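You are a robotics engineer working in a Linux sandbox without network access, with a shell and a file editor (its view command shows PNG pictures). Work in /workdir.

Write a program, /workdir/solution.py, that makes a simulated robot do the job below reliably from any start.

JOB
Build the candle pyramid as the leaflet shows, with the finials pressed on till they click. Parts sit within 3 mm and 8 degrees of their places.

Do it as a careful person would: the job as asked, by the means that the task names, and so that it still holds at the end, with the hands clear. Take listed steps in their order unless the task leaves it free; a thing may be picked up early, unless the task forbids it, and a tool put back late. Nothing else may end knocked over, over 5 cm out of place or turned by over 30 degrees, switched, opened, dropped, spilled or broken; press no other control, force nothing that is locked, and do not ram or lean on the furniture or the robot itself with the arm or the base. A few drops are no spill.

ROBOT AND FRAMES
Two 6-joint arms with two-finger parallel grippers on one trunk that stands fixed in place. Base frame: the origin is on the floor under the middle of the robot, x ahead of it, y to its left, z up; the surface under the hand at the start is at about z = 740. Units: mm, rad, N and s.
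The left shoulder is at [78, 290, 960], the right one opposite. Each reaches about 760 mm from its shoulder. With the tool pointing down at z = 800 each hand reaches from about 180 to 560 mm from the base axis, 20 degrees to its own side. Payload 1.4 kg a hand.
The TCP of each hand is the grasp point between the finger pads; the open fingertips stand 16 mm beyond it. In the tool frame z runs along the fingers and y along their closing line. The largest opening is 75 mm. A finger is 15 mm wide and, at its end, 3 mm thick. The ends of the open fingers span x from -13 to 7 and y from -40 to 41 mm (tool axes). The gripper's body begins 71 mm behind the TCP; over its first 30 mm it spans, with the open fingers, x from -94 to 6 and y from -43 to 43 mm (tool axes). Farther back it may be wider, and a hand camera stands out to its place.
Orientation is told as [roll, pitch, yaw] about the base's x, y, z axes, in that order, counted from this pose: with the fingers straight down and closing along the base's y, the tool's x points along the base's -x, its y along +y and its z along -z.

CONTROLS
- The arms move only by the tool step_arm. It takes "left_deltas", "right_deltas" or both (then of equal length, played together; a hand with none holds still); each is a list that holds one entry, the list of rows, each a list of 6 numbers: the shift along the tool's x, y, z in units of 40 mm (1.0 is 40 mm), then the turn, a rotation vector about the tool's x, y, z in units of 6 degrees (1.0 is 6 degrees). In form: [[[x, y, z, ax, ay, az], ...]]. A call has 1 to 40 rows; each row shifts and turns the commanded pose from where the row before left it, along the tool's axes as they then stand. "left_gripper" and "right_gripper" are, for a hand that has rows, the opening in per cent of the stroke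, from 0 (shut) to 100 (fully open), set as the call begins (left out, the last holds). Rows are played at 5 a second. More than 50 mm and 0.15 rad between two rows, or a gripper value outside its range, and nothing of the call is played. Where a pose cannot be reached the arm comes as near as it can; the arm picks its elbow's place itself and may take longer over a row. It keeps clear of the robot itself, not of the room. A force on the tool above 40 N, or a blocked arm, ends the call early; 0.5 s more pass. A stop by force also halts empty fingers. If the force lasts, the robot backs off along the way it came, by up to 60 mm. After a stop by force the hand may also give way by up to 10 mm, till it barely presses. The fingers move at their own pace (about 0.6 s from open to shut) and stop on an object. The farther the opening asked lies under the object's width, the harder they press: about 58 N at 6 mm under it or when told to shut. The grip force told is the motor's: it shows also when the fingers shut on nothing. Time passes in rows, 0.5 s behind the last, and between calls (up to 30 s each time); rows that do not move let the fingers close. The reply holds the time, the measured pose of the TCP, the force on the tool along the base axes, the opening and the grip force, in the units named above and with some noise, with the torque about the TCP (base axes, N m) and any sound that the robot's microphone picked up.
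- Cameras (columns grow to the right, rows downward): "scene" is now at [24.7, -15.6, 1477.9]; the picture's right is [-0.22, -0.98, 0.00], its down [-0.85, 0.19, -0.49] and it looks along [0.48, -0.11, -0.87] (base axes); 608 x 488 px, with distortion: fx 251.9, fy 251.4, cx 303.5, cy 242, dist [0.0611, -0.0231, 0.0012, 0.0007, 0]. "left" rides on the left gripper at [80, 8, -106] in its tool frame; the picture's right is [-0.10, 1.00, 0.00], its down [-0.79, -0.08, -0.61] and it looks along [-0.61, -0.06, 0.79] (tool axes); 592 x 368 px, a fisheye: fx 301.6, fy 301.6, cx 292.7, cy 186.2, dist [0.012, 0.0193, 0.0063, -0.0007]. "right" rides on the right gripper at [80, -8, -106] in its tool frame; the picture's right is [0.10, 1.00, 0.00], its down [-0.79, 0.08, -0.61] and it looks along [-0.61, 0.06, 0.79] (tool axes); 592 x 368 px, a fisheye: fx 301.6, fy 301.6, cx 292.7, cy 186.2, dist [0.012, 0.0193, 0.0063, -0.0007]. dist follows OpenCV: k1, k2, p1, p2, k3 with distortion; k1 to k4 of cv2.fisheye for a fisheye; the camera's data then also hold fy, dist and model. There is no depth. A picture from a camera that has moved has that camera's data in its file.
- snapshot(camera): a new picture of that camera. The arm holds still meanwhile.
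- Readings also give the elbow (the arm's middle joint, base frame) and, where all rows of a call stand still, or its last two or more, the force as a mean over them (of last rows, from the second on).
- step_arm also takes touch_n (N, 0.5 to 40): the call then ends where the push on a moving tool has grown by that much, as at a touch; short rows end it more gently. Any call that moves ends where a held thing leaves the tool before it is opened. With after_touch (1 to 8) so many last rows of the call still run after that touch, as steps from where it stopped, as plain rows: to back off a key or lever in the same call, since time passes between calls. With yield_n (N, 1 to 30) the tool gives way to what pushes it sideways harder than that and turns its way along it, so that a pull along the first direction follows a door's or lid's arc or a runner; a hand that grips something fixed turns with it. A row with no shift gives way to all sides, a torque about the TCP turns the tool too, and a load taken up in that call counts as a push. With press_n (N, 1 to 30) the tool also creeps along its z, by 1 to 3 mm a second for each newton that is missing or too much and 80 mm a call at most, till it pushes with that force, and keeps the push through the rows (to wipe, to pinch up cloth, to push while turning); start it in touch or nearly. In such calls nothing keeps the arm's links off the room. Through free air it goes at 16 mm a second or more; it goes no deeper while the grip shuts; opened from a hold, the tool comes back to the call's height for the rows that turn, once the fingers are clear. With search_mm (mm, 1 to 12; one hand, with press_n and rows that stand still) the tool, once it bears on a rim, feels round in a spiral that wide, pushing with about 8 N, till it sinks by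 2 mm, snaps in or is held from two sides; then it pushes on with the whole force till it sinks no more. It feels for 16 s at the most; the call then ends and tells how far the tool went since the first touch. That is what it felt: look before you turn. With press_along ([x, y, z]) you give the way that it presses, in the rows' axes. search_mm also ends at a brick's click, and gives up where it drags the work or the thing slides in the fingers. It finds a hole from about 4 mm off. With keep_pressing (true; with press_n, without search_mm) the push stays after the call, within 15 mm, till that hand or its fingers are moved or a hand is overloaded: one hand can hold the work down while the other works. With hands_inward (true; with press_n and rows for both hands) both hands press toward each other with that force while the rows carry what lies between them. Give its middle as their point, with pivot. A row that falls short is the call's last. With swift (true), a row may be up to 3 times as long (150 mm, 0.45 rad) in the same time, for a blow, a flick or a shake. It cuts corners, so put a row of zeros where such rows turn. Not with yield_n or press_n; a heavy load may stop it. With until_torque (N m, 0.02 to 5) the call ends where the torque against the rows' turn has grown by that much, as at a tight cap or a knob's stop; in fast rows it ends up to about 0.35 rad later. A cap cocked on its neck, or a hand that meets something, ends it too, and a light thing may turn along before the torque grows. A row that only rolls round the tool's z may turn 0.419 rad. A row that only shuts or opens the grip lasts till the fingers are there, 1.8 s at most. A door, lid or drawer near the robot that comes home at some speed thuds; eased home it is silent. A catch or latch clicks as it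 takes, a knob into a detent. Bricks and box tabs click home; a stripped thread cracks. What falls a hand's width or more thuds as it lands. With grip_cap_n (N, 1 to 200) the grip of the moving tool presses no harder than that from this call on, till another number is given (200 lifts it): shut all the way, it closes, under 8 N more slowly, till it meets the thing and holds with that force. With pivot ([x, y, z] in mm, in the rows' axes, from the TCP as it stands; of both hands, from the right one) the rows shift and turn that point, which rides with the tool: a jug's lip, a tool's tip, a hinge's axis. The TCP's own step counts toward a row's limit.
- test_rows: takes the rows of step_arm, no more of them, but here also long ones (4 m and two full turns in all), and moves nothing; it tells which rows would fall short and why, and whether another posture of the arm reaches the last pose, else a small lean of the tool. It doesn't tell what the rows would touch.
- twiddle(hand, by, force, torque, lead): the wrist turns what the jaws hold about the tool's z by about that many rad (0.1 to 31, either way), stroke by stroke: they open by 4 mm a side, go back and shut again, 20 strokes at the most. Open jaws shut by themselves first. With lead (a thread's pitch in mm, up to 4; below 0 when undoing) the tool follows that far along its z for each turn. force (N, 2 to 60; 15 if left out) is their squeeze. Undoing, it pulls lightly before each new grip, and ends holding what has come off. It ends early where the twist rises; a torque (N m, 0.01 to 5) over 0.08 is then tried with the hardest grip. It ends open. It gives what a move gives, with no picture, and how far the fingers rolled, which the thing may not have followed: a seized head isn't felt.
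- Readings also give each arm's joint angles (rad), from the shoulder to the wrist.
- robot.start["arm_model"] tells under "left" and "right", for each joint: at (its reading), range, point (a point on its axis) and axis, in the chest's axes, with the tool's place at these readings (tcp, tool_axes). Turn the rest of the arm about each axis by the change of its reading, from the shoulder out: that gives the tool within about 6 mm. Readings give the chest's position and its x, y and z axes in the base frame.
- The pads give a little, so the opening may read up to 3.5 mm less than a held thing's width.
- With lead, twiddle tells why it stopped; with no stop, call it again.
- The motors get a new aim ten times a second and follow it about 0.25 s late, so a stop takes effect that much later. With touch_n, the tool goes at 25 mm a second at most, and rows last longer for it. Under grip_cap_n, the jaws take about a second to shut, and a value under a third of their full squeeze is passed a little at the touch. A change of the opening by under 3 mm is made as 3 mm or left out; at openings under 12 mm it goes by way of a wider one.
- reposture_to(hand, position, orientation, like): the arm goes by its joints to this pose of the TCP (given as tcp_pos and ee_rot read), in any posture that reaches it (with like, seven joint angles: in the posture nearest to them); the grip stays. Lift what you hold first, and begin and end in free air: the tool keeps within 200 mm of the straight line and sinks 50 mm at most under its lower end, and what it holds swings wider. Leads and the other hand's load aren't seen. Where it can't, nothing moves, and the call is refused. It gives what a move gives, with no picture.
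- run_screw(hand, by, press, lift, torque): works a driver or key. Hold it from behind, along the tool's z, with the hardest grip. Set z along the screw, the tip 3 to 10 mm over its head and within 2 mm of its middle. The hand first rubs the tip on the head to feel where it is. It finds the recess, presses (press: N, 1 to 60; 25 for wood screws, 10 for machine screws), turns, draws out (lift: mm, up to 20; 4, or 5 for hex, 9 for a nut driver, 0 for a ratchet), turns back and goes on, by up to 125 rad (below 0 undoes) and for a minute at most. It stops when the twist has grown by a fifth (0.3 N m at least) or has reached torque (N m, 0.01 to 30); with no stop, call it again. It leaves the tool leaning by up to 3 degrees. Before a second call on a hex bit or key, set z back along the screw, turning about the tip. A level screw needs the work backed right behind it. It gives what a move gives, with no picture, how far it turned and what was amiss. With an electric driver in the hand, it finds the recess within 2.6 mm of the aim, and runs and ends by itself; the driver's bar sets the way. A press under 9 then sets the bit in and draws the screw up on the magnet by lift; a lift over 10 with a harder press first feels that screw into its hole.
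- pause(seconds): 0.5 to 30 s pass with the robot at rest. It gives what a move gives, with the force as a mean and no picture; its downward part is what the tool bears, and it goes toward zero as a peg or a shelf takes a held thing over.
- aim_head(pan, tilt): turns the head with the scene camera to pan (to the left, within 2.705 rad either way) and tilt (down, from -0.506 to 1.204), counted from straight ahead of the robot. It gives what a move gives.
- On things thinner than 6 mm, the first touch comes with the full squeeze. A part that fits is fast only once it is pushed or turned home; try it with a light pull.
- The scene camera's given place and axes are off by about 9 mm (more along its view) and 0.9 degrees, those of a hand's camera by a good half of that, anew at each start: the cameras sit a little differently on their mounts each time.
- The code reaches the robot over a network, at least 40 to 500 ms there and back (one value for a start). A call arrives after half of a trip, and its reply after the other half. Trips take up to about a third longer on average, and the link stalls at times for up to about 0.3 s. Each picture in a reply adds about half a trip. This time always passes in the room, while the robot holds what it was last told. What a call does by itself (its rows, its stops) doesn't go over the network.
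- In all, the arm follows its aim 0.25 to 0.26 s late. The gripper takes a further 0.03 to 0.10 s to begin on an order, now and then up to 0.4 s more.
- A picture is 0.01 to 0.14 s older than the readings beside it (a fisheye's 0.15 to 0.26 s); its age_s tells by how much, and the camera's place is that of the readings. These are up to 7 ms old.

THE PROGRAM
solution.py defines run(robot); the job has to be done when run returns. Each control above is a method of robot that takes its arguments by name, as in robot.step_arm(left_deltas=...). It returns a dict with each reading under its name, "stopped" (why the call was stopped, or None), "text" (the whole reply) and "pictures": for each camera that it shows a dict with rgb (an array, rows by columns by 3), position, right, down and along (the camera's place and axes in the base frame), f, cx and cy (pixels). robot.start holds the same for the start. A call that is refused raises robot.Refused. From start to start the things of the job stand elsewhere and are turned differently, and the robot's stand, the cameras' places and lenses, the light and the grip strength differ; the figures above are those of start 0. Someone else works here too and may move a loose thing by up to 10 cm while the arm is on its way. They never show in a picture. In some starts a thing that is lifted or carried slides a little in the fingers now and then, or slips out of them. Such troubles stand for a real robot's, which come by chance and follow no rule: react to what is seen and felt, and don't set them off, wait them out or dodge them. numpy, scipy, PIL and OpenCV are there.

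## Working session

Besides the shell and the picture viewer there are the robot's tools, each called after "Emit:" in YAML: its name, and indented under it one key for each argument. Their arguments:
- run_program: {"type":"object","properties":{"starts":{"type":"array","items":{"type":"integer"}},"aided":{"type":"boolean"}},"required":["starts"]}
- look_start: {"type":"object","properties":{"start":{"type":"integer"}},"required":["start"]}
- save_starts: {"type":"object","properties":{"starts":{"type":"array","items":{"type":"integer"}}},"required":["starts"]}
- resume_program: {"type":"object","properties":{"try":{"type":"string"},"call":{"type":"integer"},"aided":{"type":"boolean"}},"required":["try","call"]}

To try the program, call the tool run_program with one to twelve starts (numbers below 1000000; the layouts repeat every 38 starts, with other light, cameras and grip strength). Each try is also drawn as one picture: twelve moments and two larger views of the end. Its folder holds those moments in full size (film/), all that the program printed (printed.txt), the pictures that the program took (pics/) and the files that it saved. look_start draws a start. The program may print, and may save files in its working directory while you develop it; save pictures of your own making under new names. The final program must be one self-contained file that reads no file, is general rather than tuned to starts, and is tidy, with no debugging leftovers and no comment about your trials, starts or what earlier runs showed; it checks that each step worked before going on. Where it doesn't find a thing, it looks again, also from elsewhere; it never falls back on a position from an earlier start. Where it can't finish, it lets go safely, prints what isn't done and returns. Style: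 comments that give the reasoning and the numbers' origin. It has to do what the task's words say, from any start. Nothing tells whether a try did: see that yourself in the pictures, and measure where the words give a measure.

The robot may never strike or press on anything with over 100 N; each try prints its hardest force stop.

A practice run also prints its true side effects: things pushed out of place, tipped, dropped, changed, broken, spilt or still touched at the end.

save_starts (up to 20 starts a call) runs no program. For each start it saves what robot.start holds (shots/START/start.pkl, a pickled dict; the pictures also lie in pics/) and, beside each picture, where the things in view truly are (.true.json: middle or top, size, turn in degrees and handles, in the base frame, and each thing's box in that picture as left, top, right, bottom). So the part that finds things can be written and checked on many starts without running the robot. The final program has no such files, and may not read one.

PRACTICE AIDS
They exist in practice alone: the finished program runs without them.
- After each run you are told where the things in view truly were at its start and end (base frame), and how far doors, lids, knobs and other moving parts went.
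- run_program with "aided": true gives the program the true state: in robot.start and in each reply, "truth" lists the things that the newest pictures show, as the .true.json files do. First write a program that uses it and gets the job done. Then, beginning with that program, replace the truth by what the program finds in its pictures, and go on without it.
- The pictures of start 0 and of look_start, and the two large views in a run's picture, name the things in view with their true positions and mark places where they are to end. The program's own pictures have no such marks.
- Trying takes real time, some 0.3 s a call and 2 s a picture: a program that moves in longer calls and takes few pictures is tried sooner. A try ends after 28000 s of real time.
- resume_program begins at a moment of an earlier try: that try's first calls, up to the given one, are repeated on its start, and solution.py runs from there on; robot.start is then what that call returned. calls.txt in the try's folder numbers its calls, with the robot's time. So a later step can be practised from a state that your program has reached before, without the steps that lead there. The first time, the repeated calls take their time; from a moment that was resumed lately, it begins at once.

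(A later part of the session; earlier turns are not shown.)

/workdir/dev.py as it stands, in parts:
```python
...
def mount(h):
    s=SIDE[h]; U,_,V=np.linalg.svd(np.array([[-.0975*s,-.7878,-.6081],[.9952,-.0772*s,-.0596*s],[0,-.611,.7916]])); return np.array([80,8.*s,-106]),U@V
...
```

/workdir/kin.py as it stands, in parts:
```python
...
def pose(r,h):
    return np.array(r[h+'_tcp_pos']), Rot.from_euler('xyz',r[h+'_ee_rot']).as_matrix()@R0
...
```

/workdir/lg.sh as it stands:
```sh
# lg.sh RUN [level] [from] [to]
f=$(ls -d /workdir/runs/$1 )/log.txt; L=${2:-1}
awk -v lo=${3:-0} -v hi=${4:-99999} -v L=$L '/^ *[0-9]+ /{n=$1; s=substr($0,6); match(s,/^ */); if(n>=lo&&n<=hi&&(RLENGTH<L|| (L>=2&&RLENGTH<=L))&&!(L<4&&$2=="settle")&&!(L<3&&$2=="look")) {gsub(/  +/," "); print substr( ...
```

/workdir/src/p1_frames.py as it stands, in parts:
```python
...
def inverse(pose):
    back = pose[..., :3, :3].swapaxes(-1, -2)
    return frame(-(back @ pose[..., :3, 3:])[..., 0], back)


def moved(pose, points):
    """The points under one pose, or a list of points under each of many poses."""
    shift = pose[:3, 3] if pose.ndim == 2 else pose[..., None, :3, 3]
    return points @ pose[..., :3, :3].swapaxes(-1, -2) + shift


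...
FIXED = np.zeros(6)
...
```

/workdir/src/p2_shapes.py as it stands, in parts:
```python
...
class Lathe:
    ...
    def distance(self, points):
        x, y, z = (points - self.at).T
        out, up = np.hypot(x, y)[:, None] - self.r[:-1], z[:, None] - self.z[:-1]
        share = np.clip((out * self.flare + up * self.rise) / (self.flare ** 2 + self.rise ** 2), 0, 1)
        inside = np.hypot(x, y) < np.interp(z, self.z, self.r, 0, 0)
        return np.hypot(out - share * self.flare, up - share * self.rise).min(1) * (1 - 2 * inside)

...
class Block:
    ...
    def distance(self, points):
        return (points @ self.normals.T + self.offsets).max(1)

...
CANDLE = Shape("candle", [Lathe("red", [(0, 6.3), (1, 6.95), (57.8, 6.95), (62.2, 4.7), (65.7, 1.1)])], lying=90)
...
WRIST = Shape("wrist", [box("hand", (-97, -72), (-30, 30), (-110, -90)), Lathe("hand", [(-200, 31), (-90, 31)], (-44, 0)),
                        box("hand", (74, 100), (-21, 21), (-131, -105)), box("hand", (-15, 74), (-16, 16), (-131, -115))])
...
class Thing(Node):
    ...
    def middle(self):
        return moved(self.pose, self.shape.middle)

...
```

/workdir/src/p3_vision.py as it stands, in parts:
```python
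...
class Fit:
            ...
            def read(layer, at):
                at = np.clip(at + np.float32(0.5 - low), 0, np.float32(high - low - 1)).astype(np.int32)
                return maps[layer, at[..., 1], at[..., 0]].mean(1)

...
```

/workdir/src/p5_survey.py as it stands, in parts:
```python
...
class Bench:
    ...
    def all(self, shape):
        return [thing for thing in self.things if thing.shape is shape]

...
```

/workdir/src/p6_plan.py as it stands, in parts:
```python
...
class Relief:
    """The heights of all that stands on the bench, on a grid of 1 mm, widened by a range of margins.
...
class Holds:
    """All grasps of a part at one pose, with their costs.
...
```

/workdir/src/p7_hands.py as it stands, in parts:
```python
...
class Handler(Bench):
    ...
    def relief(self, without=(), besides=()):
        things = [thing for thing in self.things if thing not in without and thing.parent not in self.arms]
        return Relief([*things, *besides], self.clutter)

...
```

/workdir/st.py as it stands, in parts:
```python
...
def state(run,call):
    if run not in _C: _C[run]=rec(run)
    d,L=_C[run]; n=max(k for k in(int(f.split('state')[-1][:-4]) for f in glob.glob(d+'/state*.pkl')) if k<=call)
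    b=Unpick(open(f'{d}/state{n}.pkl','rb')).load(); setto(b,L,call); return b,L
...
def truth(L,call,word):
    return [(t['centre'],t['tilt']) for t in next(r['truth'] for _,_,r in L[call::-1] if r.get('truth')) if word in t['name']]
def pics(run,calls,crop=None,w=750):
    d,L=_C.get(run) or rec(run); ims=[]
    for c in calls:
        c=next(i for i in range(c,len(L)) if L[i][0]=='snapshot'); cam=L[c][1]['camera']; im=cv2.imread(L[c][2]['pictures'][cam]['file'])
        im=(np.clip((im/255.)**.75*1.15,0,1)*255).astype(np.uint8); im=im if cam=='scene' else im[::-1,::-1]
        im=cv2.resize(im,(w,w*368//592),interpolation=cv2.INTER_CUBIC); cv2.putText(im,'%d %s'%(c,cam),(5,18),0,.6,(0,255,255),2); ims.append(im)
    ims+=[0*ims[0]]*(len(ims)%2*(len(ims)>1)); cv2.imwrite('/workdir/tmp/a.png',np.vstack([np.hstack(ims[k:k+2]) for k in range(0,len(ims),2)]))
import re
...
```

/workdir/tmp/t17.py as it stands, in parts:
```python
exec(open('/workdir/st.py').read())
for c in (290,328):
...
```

```bash
cd /workdir && bash lg.sh 036_start6 4 1140 1218 | grep -v "settle\|miss\|dipped" | cut -c1-150 | tail -32; bash lg.sh 036_start8 3 880 1060 | grep -v "settle\|miss\|dipped\|seen \[" | cut -c1-150
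```

```text
1160 look 191 va71 | wi92 ba66 fa0 va62 arm [-0. 1.5 -0.4]
1160 RESULT [-0.85 0.75 -2.83] 0.38
1160 fallen tr42 tr42 tr42 tr42 pi42 pi42 pi42 pi42 ca42 ca42 ca42 ca42 fi0 fi89 fi63 fi74 fa42
1160 TROUBLE a part of the pyramid does not show
1180 fallen tr72 tr71 tr71 tr70 pi77 pi81 pi81 pi83 ca95 ca97 ca96 ca95 fi82 fi69 fi75 fi74 fa0
1180 find vane wheel 0.21/0.30@[308, 396, 763] 0.15/0.24@[304, 492, 763]
1180 find fan shaft 0.10/0.00@[295, -186, 825] 0.08/0.00@[298, 3, 825]
1180 find fan shaft 0.10/0.00@[295, -168, 823] 0.09/0.00@[277, -186, 823]
1180 find fan shaft 0.37/0.41@[360, 408, 746] 0.25/0.36@[389, 307, 723]
1180 find fan shaft 0.29/0.39@[376, 276, 768] 0.31/0.36@[472, -52, 770]
1180 find fan shaft 0.36/0.42@[360, 407, 750] 0.25/0.38@[469, -16, 756]
1180 find fan shaft 0.24/0.36@[468, -36, 777] 0.21/0.37@[500, -76, 777]
1180 find fan shaft 0.11/0.33@[196, 572, 960] 0.11/0.33@[732, -208, 960]
1180 FETCH fan shaft for [483.33 -43.01 770.29] cost inf
1180 TROUBLE no part for this step can be got at
1180 FETCH fan shaft for [483.33 -43.01 770.29] cost inf
1180 TROUBLE no part for this step can be got at
1217 fallen tr69 tr66 tr79 tr82 pi80 pi80 pi80 pi82 ca95 ca96 ca97 ca97 fi74 fi90 fi73 fi85
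1217 find vane wheel 0.17/0.27@[308, 396, 763] 0.14/0.20@[308, 492, 763]
1217 find fan shaft 0.12/0.00@[299, 3, 825] 0.10/0.00@[296, -186, 825]
1217 find fan shaft 0.11/0.00@[339, -43, 810] 0.09/0.00@[314, -186, 823]
1217 find fan shaft 0.41/0.36@[326, -76, 749] 0.41/0.36@[555, -53, 760]
1217 find fan shaft 0.40/0.35@[559, -43, 773] 0.32/0.34@[378, 264, 771]
1217 find fan shaft 0.41/0.35@[328, -115, 755] 0.39/0.35@[326, -80, 751]
1217 find fan shaft 0.36/0.32@[431, -23, 783] 0.33/0.34@[494, -42, 766]
1217 find fan shaft 0.10/0.32@[736, -212, 960] 0.04/0.29@[888, 572, 960]
1217 FETCH fan shaft for [484.12 -43.05 770.27] cost inf
1217 TROUBLE no part for this step can be got at
1217 FETCH fan shaft for [484.12 -43.05 770.27] cost inf
1217 TROUBLE no part for this step can be got at
<run_path>.Trouble: no part for this step can be got at
RuntimeError: stop
 880 look 132 va69 ba54 cr64 pi61 fi66 | ba58 cr54 pi63 fi61 arm [-0.3 -0.1 -0.1]
 883 look 133 va74 ba57 cr64 pi63 fi57 | ba59 cr58 pi61 fi64 arm [ 0. -0.1 -0.4]
 884 push 4 [-2.3 -2.85 0.36]
 885 push 8 [-3.33 -2.95 -1.6 ]
 886 push 12 [-3.06 -3.9 -3.74]
 887 HEARD snap None
 887 push 16 [-4.41 -5.56 -7.89]
 893 look 134 ba54 cr60 pi81 fi91 | ba57 cr51 pi66 fi75 arm [ 0.4 0.3 -0.5]
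 893 RESULT [-0.08 -0.06 -0.02] 0.33
 893 fallen tr42 tr75 tr42 tr70 pi42 pi70 pi42 pi42 ca42 ca83 ca42 ca84 fi92
 894 CHECKPOINT finial t=1963 cpu=367 mem=336
 894 FETCH finial for [533.14 95.22 879.41] cost 8.18
 894 pick [482.26 230.03 748.46] tilt 95 left 2.32 [ 0.63 -0.1 -0.77]
 898 look 135 va67 ba72 fi1 arm [-0.2 -1.1 -3. ]
 898 TROUBLE the finial is not where it was seen
 928 fallen tr64 tr72 tr81 tr80 pi82 pi81 pi81 pi78 ca93 ca95 ca96 ca97 fi81
 928 find finial 0.82/0.72@[533, 287, 748] 0.52/0.46@[430, 404, 748]
 928 FETCH finial for [531.81 95.9 879.52] cost 5.77
 928 pick [532.9 286.79 748.4 ] tilt 95 left 3.25 [ 0.12 0.32 -0.94]
 930 look 136 va86 wi92 fi72 arm [ 1.6 0.8 -1.9]
 934 look 137 va87 wi89 fi49 arm [-0.5 2.1 -0.2]
 935 at grasp [ 0.36 0.68 -1.45]
 936 opening 16.50 18.00 [ 9.56 -0.47 14.24]
 938 look 138 va86 wi93 fi76 arm [-0. 0.1 0.4]
 938 deliver SEAT [531.87 95.92 894.92] 5.32 [ 0.86 -0.44 -0.25]
 943 observer [ -0. -220.08 46.78] 0.17 336 189
 946 look 139 ba71 cr74 pi76 fi72 | ba52 cr55 pi74 fi67 arm [-0.3 -2.9 -4.2]
 953 look 140 ba64 cr52 pi77 fi75 | va79 ba53 cr56 pi69 fi50 arm [-0.4 1. 0.7]
 956 look 141 ba64 cr55 pi76 fi75 | va76 ba50 cr53 fi51 arm [-0. 0.1 0.2]
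 957 push 4 [-3.21 0.76 -1.68]
 958 HEARD snap None
 958 push 8 [-5.09 1. -6.27]
 964 look 142 ba73 cr77 pi87 fi95 | va80 ba57 cr60 pi73 fi75 arm [0.2 0. 0.2]
 964 RESULT [0.02 0.01 0. ] 0.38
 964 fallen tr42 tr42 tr42 tr42 pi42 pi42 pi42 pi42 ca42 ca42 ca42 ca42 fi94 fi95
 965 CHECKPOINT finial t=2146 cpu=386 mem=336
 965 FETCH finial for [470.67 -2.31 879.86] cost 9.48
 965 pick [425.63 -51.59 748.35] tilt 95 left 5.21 [ 0.76 -0.08 -0.64]
 970 look 143 lo96 ba67 fi73 arm [ 3. 0.3 -1.9]
 974 look 144 lo87 ba70 arm [ 0.5 0.3 -0.2]
 974 TROUBLE the finial is not between the fingers
 976 FETCH finial for [468.91 -2.29 879.86] cost 14.21
 976 pick [427.88 -50.84 748.47] tilt 95 right 9.93 [ 0.1 0.14 -0.98]
 980 look 145 lo80 ba62 fi78 arm [ 2.4 -3.1 -1.1]
 985 look 146 lo65 ba70 fi53 arm [ 0.8 0.3 -0.1]
 987 at grasp [-0.47 0.42 -0.53]
 988 opening 16.70 18.00 [10.33 -2.75 12.15]
 990 look 147 lo78 ba64 fi58 arm [ 0.1 -0.4 0.1]
 990 deliver SEAT [471.1 -3. 895.29] 1.86 [ 0.99 -0.1 0.04]
 996 observer [ -0. 220.08 46.78] 0.17 675 240
 999 look 148 ba54 cr54 pi62 fi80 | ba60 cr62 pi44 fi69 arm [-0.9 -0.3 2.4]
1012 look 149 ba54 cr52 pi62 fi85 | ba60 cr65 pi26 fi65 arm [ 0.1 -0.2 -0.1]
1016 look 150 ba57 cr43 pi67 fi83 | ba61 cr61 fi61 arm [-0.2 0.1 0.4]
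1017 push 4 [-0.28 -2.15 1.71]
1018 HEARD snap None
1018 push 8 [-0.94 -3. -0.1 ]
1024 look 151 ba58 cr57 pi76 fi92 | ba64 cr65 pi69 fi70 arm [ 0.2 0.5 -0. ]
1024 RESULT [-0.07 -0.03 0.18] 0.69
1024 fallen tr42 tr42 tr42 tr42 pi42 pi42 pi42 pi42 ca42 ca42 ca42 ca42 fi80 fi73 fi95
1025 CHECKPOINT finial t=2291 cpu=397 mem=336
1025 FETCH finial for [451.53 76.78 880.19] cost inf
1025 TROUBLE no part for this step can be got at
1027 FETCH finial for [451.53 76.78 880.19] cost inf
1027 TROUBLE no part for this step can be got at
1027 FETCH finial for [451.53 76.78 880.19] cost inf
1027 TROUBLE no part for this step can be got at
1058 fallen tr64 tr65 tr76 tr83 pi89 pi84 pi94 pi74 ca92 ca95 ca97 ca96 fi83 fi82 fi83
1058 FETCH finial for [451.79 77.16 880.09] cost inf
1058 TROUBLE no part for this step can be got at
<run_path>.Trouble: no part for this step can be got at
RuntimeError: stop
```

```bash
cd /workdir && cat > mp.py <<'E'
"""mp.py RUN:CALL ...: height maps of the last checkpoint before that call, with pick costs"""
import sys; A=sys.argv[1:]
exec(open('/workdir/st.py').read()); ims=[]
for x in A:
    run,c=x.split(':'); b,L=state(run,int(c))
    r=b.relief(); h=r.layers[0][120:800,300:1150]; im=cv2.applyColorMap(np.uint8(np.clip(np.sqrt(h.clip(0))*17,0,255)),cv2.COLORMAP_TURBO)[::-1,::-1].copy()
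    for t in b.things:
        if t.parent is None and t.shape.is_small:
            k=Holds(b.arms,t,b.relief([t])).costs.min()
            if k>8:
                print(run,t.shape.name,t.middle.round(),t.pose[:3,2].round(1),'%.1f'%k,'free %.1f'%Holds(b.arms,t,Relief([],b.clutter*0)).costs.min()); cv2.circle(im,(int(450-t.middle[1]),int(800-t.middle[0])),24,(255,255,255),1)
    cv2.putText(im,x,(10,40),0,1,(255,255,255),2); ims.append(im)
ims+=[0*ims[0]]*(len(ims)%2*(len(ims)>1)); im=np.vstack([np.hstack(ims[k:k+2]) for k in range(0,len(ims),2)])
cv2.imwrite('/workdir/tmp/a.png',cv2.resize(im,None,fx=.7,fy=.7,interpolation=cv2.INTER_AREA))
E
python mp.py 036_start8:1026 036_start10:950 036_start17:700 036_start19:860; for s in 10 17 19; do echo == $s; bash lg.sh 036_start$s 2 | grep -v "CHECKPOINT\|RESULT\|deliver SEAT\|HEARD snap\|find\|fallen" | grep -B2 TROUBLE | grep -v "^--" | cut -c1-110| tail -22; done
```

```text
036_start8 finial [677.   3. 748.] [-0.   1.  -0.1] inf free inf
036_start17 finial [756.  77. 887.] [ 1.  -0.3 -0.1] inf free inf
036_start19 finial [203. 109. 748.] [ 0.8 -0.6 -0.1] 10.1 free 2.0
== 10
 225 TROUBLE the tree is not where it was seen
 264 FETCH tree for [407.13 11.82 764.89] cost 13.20
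 264 pick [194.43 188.56 767.18] tilt 0 left 9.13 [-0. 0. -1.]
 272 TROUBLE the tree is not between the fingers
 274 FETCH tree for [407.13 11.82 764.89] cost 13.45
 274 pick [195.33 188.92 767.2 ] tilt 0 left 7.02 [-0. 0. -1.]
 284 TROUBLE the tree is not between the fingers
 325 FETCH tree for [407.52 11.53 764.89] cost 15.21
 325 pick [194.69 188.42 767.22] tilt 0 left 6.00 [ 0.08 0.02 -1. ]
 328 TROUBLE the tree is not where it was seen
 656 FETCH candle for [437.68 -67.14 760.59] cost 2.07
 656 pick [250.81 232.45 776.9 ] tilt 0 right 1.05 [-0.01 0.76 -0.65]
 664 TROUBLE the candle is not between the fingers
 953 FETCH finial for [395.83 -29.23 879.76] cost 10.70
 953 pick [196.24 -4.58 748.57] tilt 95 left 8.08 [-0.17 0.04 -0.99]
 961 TROUBLE the finial is not where it was seen
1067 FETCH finial for [394.99 52.69 879.9 ] cost 16.09
1067 pick [195.82 -4.73 748.46] tilt 95 left 9.51 [-0.17 -0.01 -0.98]
1073 TROUBLE the finial is not where it was seen
1114 FETCH finial for [395.24 53.1 879.96] cost 19.99
1114 pick [195.78 -4.64 748.43] tilt 95 left 9.51 [-0.17 -0.01 -0.98]
1119 TROUBLE the finial is not where it was seen
== 17
 661 FETCH finial for [470.76 -69.56 879.51] cost 4.27
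 661 pick [ 219.84 -291.67 748.47] tilt 95 right 2.29 [-0.49 -0.12 -0.87]
 673 TROUBLE something is in the right hand's way
 725 FETCH finial for [462.59 10.95 879.77] cost 10.65
 725 pick [ 227.05 -245.23 748.45] tilt 95 right 6.04 [ 0.18 0.75 -0.64]
 758 TROUBLE the finial has slid in the fingers
 761 TROUBLE there is no place for the part as it is held
 761 TROUBLE there is no place for the part as it is held
 781 TROUBLE there is no place for the part as it is held
 781 TROUBLE there is no place for the part as it is held
 781 TROUBLE there is no place for the part as it is held
 799 gone finial [756.38 76.47 887.5 ] 0.09
 799 TROUBLE there is no place for the part as it is held
== 19
 466 TROUBLE something is in the left hand's way
 862 pick [203.23 108.78 748.4 ] tilt 95 right 10.13 [-0.04 0.24 -0.97]
 867 HEARD None None row 10: the arm would meet the robot's body; short by 6.0 mm and 0.0 rad)
 867 TROUBLE the right arm stopped: a row fell short
 869 pick [203.23 108.78 748.4 ] tilt 95 right 10.13 [-0.04 0.24 -0.97]
 871 HEARD None None row 8: the arm would meet the robot's body; short by 6.0 mm and 0.0 rad)
 871 TROUBLE the right arm stopped: a row fell short
 873 pick [203.23 108.78 748.4 ] tilt 95 right 10.13 [-0.04 0.24 -0.97]
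 877 HEARD None None row 9: the arm would meet the robot's body; short by 10.0 mm and 0.0 rad)
 877 TROUBLE the right arm stopped: a row fell short
 924 FETCH finial for [442.06 46.51 879.94] cost 5.69
 924 pick [202.93 108.27 748.39] tilt 95 left 3.59 [-0.27 0.21 -0.94]
 928 TROUBLE the finial is not where it was seen
 965 FETCH finial for [442. 46.38 879.92] cost 25.56
 965 pick [228.45 80.45 748.41] tilt 95 right 13.26 [-0.49 0.12 -0.87]
 970 TROUBLE the finial lies otherwise than it seemed
 985 FETCH finial for [442. 46.38 879.92] cost 19.83
 985 pick [234.36 73.32 748.39] tilt 95 left 6.43 [ 0.14 -0.32 -0.94]
 990 TROUBLE the finial lies otherwise than it seemed
1022 FETCH finial for [442.02 46.87 879.85] cost 11.54
1022 pick [228.8 80.29 748.49] tilt 95 right 5.12 [-0.67 0.37 -0.65]
1033 TROUBLE the finial is not between the fingers
```

View /workdir/tmp/a.png

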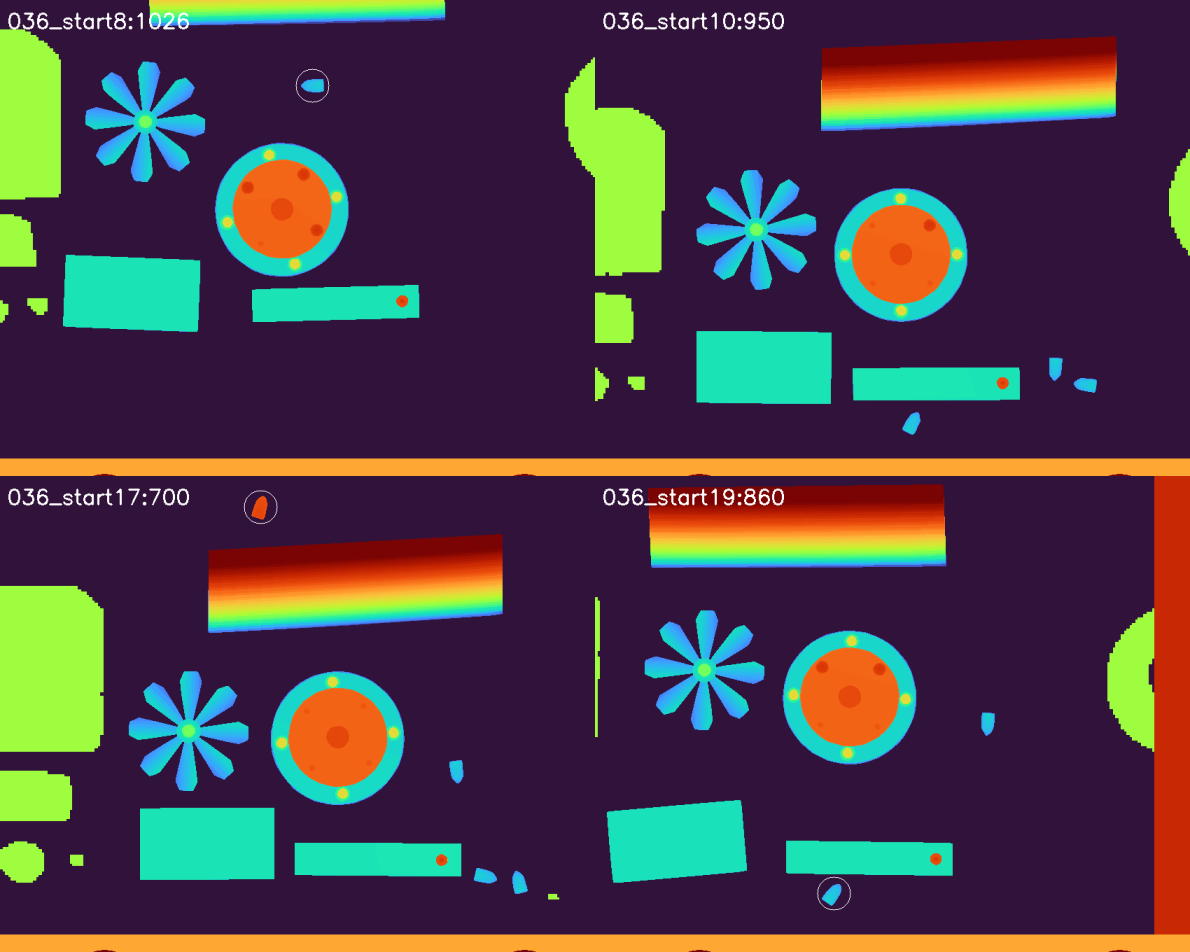

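```bash
cd /workdir && cat lk.py; for x in "10 200 330" "10 656 664" "10 953 961" "10 1067 1119" "19 924 1033" "17 725 758"; do set -- $x; echo == $1; bash lg.sh 036_start$1 3 $2 $3 | grep "look\|TROUBLE" | cut -c1-90; done
```

```text
import sys,cv2,glob,numpy as np
d=sorted(glob.glob('/workdir/runs/'+sys.argv[1]))[0]; ims=[]
for n in sys.argv[2:]:
    im=cv2.imread(d+'/look%03d.jpg'%int(n)); ims+=[im[:,k:k+600].copy() for k in range(0,im.shape[1],600)]; cv2.putText(ims[-1],n,(5,20),0,.7,(0,255,255),2)
c=min(len(ims),3 if len(ims) in(3,5,6,9) else 4 if len(ims)>6 else 2); ims+=[0*ims[0]]*(-len(ims)%c); S=np.vstack([np.hstack(ims[k:k+c]) for k in range(0,len(ims),c)])
f=min(1,1500/S.shape[1],1000/S.shape[0]); cv2.imwrite('/workdir/tmp/a.png',cv2.resize(S,None,fx=f,fy=f,interpolation=cv2.INTER_AREA))
== 10
 204 look 31 lo88 ba69 tu65 tr61 | va74 cr59 ba65 tu74 tr48 arm [-0.8 0.1 0.2]
 209 look 32 lo83 ba69 tu68 tr58 | va74 cr58 ba66 tu72 tr54 arm [-0.2 0. 0.1]
 212 look 33 lo82 ba72 tu69 tr51 | va74 cr57 ba65 tu73 tr45 arm [-0. 0.2 0. ]
 217 look 34 lo89 ba75 tu69 tr59 | va75 cr60 ba66 tu75 tr63 arm [-0.1 -0.1 0.1]
 225 look 35 wi76 lo76 tr3 arm [ 8.9 -2.2 -6.9]
 225 TROUBLE the tree is not where it was seen
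 268 look 36 wi92 lo90 tr46 arm [ 1.2 2.3 -1.3]
 272 look 37 wi44 lo33 tr4 arm [ 0.1 0.2 -0.8]
 272 TROUBLE the tree is not between the fingers
 280 look 38 wi94 lo93 tr57 arm [ 1.6 1.2 -0.9]
 284 look 39 wi89 va79 tr19 arm [-0.5 -0. -0.6]
 284 TROUBLE the tree is not between the fingers
 328 look 40 wi73 lo52 tr2 arm [ 5.1 2. -2.3]
 328 TROUBLE the tree is not where it was seen
== 10
 661 look 87 ca79 arm [ 1. -2.1 0.8]
 664 look 88 wi96 arm [-1.1 -0.3 0.3]
 664 TROUBLE the candle is not between the fingers
== 10
 961 look 135 lo93 wi81 fi36 arm [ 1.4 -1.9 0.8]
 961 TROUBLE the finial is not where it was seen
== 10
1073 look 147 lo93 wi87 fi29 arm [ 1.3 -0.9 0.6]
1073 TROUBLE the finial is not where it was seen
1119 look 148 lo93 wi89 fi32 arm [ 0.6 -0.2 0.7]
1119 TROUBLE the finial is not where it was seen
== 19
 924 look 136 lo94 arm [-0.4 0.7 -0. ]
 928 look 137 lo88 wi87 fi23 arm [-0.5 -0.7 1.3]
 928 TROUBLE the finial is not where it was seen
 970 look 138 lo94 fi68 arm [ 1.7 -3.1 -0. ]
 970 TROUBLE the finial lies otherwise than it seemed
 975 look 139 lo95 arm [0.1 0.9 1.1]
 979 look 140 lo90 arm [0.3 0. 0.7]
 985 look 141 lo93 arm [-0.3 0.9 -0.1]
 990 look 142 lo84 fi31 arm [1.4 0.7 0.1]
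 990 TROUBLE the finial lies otherwise than it seemed
1027 look 143 lo91 wi66 fi58 arm [ 2. -2.8 -0.6]
1033 look 144 lo85 arm [ 1.8 1.9 -0.9]
1033 TROUBLE the finial is not between the fingers
== 17
 731 look 115 lo90 ba71 fi60 arm [ 0.5 -0.6 -1.1]
 735 look 116 lo70 ba66 fi56 arm [ 1.2 -0.3 1.7]
 744 look 117 lo83 ba69 fi50 arm [-0.4 0.3 -0.6]
 758 look 118 lo84 ba57 cr57 fi55 | lo62 ba56 cr53 pi47 fi71 arm [-0.5 0.6 0. ]
 758 TROUBLE the finial has slid in the fingers
```

```bash
cd /workdir && cat > lk2.py <<'E'
import sys,cv2,glob,numpy as np
ims=[]
for x in sys.argv[1:]:
    run,ns=x.split(':')
    for n in ns.split(','):
        im=cv2.imread('/workdir/runs/%s/look%03d.jpg'%(run,int(n))); ims+=[im[:,k:k+600].copy() for k in range(0,im.shape[1],600)]; cv2.putText(ims[-1],run[9:]+':'+n,(5,35),0,1.2,(0,255,255),3)
c=min(len(ims),3 if len(ims) in(3,5,6,9) else 4 if len(ims)>6 else 2); ims+=[0*ims[0]]*(-len(ims)%c); S=np.vstack([np.hstack(ims[k:k+c]) for k in range(0,len(ims),c)])
f=min(1,1500/S.shape[1],1130/S.shape[0]); cv2.imwrite('/workdir/tmp/a.png',cv2.resize(S,None,fx=f,fy=f,interpolation=cv2.INTER_AREA))
E
python lk2.py 036_start10:35,37,39,40,88,135,147 036_start19:137,142,144 036_start8:144 036_start17:117
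```

```text
(no output)
```

View /workdir/tmp/a.png

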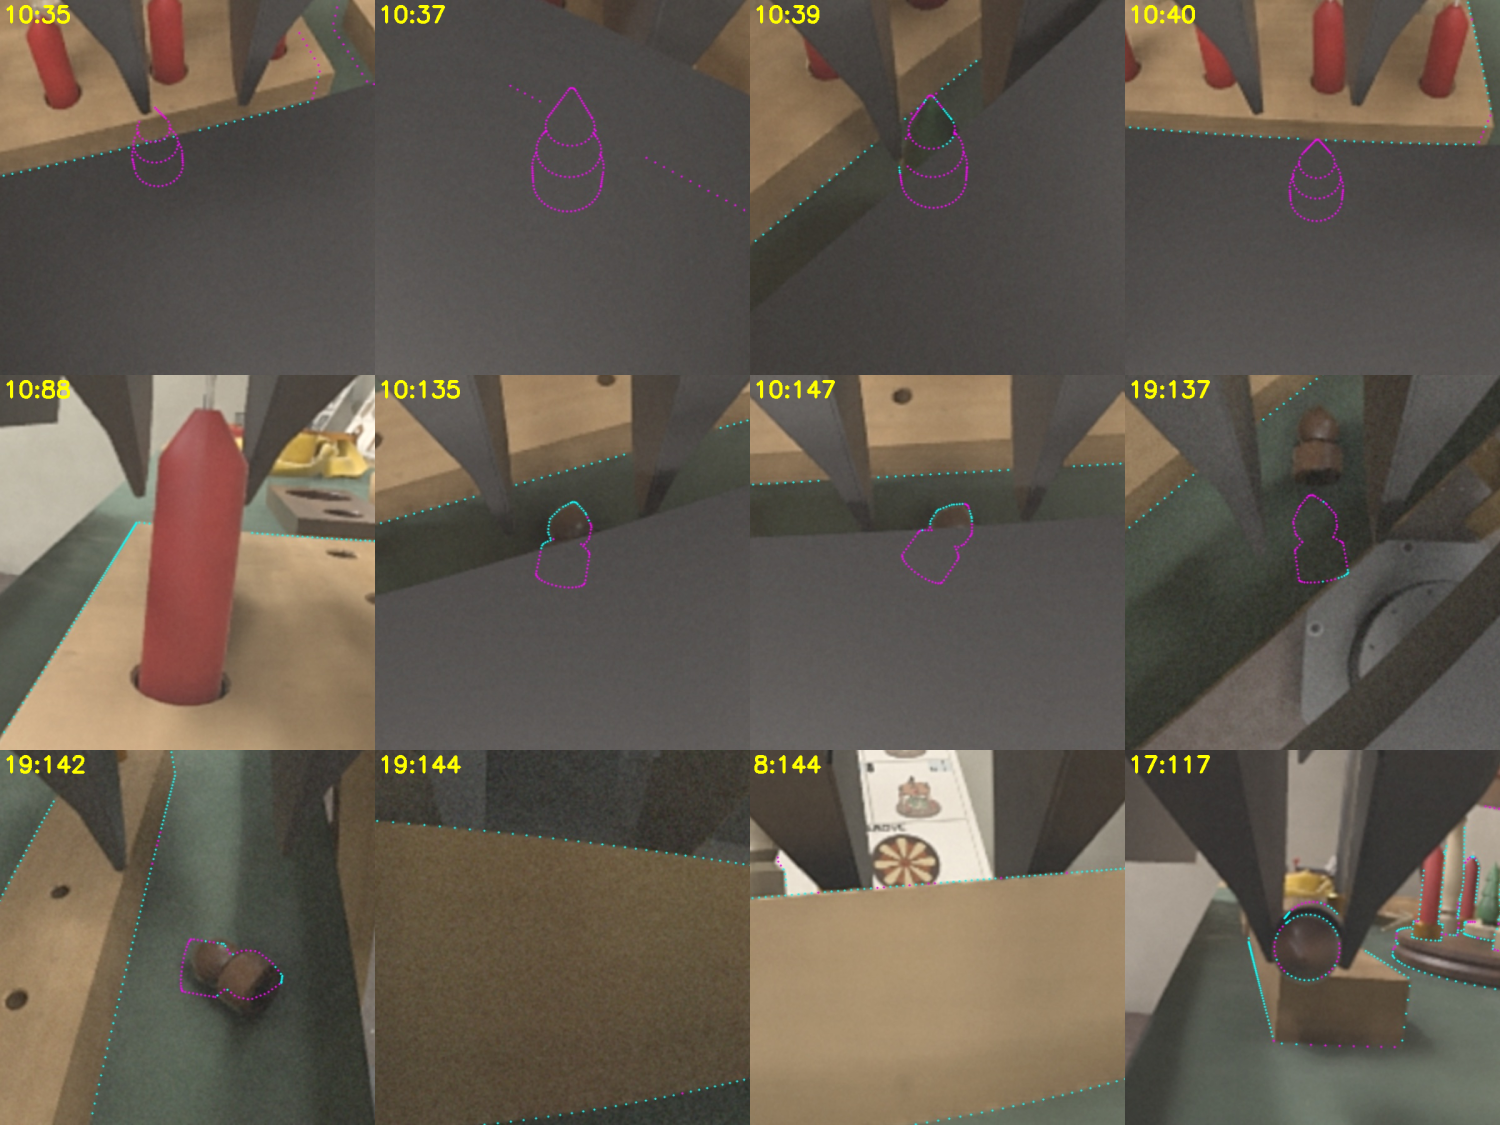

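```bash
cd /workdir && bash lg.sh 036_start9 4 395 470 | grep -v "settle\|miss\|dipped\|find\|at grasp" | cut -c1-140 | head -24; echo ...; bash lg.sh 036_start9 3 1085 1225 | grep -v "find\|at grasp\|opening" | cut -c1-130; cat > tmp/q4.py <<'E'
exec(open('/workdir/st.py').read())
b,L=state('036_start10',663); a=b.arms[1]
eye=moved(a.pose,a.mount[:3,3]); print(eye,a.place)
for t in b.things+b.arms[0].hand+[Thing(WRIST,b.arms[0].pose,FIXED)]:
    d=t.shape.distance(moved(inverse(t.pose),eye[None]))[0]
    if d<30: print(t.shape.name,t.middle,d)
print([ (t.middle.round()) for t in b.all(CANDLE)], truth(L,664,'candle'))
E
python tmp/q4.py
```

```text
 397 look 57 cr71 pi75 | va73 ba66 pi64 arm [ 0.2 -0.1 -0.3]
 400 look 58 cr70 pi75 | va69 ba67 pi66 arm [ 0.1 -0.3 0. ]
 400 seen [-0.67 0.32 -2.66]
 401 push 3 [-12.47 6.37 -2.6 ]
 407 look 59 cr67 pi74 | va70 ba68 pi59 arm [-1.1 -0.3 0.7]
 407 RESULT [-0.57 1.95 -0.23] 0.22
 407 fallen tr46 tr42 tr49 tr49 pi74
 407 TROUBLE a part of the pyramid does not show
 446 fallen tr81 tr84 tr84 tr86 pi78
 446 FETCH pillar for [563.6 -42.72 748.31] cost 2.16
 446 pick [390.12 208.69 822.61] tilt 0 right 1.08 [ 0.45 0.73 -0.5 ]
 450 look 60 va85 pi78 arm [1.8 1.6 0.4]
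 454 look 61 va68 pi75 arm [0.1 0.2 0.5]
 457 opening 16.40 18 [99.71 -0.21 62.52]
 459 look 62 va80 pi72 arm [ 0.3 -0.2 -0.2]
 459 deliver SEAT [564.15 -42.98 817.8 ] 0.85 [ 0.79 0.35 -0.51]
 467 observer [-65.68 245.12 118.33] 0.53 317 61
 470 look 63 va75 pi72 | lo75 cr57 ba67 pi66 arm [-0.9 0.3 -1.5]
<run_path>.Trouble: no part for this step can be got at
RuntimeError: stop
...
1086 observer [-110.04 -190.6 46.78] 0.81 399 13
1089 look 159 fa57 | wi86 ba31 tu49 cr15 fa8 arm [0. 0. 0.]
1096 HEARD pop, pop, thud None
1110 look 160 fa53 | wi87 ba29 tu53 cr12 fa16 arm [0. 0. 0.]
1110 miss [0.07 1.83] h 7.38 [-0.56 -0.7 0. ]
1121 HEARD thud None
1126 look 161 fa54 | va49 wi88 ba29 tu44 cr19 fa17 arm [0. 0. 0.]
1126 miss [-0.6 -8.57] h 6.86 [-0.08 0.11 0. ]
1126 TROUBLE the left arm does not reach
1134 deliver SEAT [552.42 24.06 850.62] 11.75 [ 0.61 -0.37 -0.7 ]
1151 observer [ -0. -220.08 46.78] 0.67 354 44
1154 look 162 fa75 | va52 lo13 ba18 tu61 cr14 fa28 arm [0. 0. 0.]
1171 look 163 fa68 | va49 wi71 ba17 tu61 cr6 fa44 arm [0.5 2.1 0.9]
1171 miss [10.86 -3.85] h 5.57 [-2.46 -3.59 0. ]
1171 TROUBLE the left arm does not reach
1175 deliver station [476. 312. 821.] 0.85 [ 0.65 0.11 -0.75]
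1181 TROUBLE something is in the left hand's way
1181 deliver station [460. 232. 821.] 0.85 [ 0.66 -0.01 -0.75]
1185 TROUBLE2 something is in the left hand's way
1185 deliver station [460. 232. 821.] 0.85 [ 0.66 -0.01 -0.75]
1189 TROUBLE2 something is in the left hand's way
1209 gone long rack [354.62 -41.13 752.04] 0.01
1209 fallen tr82 tr77 tr69 tr86 pi47 pi35 pi89 pi70 ca96 ca14 ca96 ca94 fi20 fi19 fi26 fi18
1209 deliver station [352. -12. 821.] 0.85 [ 0.5 -0.43 -0.75]
1216 look 164 ba37 fa46 arm [0. 0. 0.]
1220 HEARD thud, thud, thud None
1221 HEARD thud None
1221 FETCH candle for [588.76 86.48 759.22] cost inf
1221 TROUBLE no part for this step can be got at
1223 FETCH candle for [588.76 86.48 759.22] cost inf
1223 TROUBLE no part for this step can be got at
1223 FETCH candle for [588.76 86.48 759.22] cost inf
1223 TROUBLE no part for this step can be got at
<run_path>.Trouble: no part for this step can be got at
RuntimeError: stop
[247.88 102.17 810.76] [246.36 230.05 803.25]
[array([251., 232., 777.]), array([251., 281., 777.]), array([251., 184., 777.]), array([517.,  14., 793.])] [([258.0, 277.0, 780.0], 0), ([258.0, 229.0, 780.0], 0), ([257.0, 181.0, 780.0], 0)]
```

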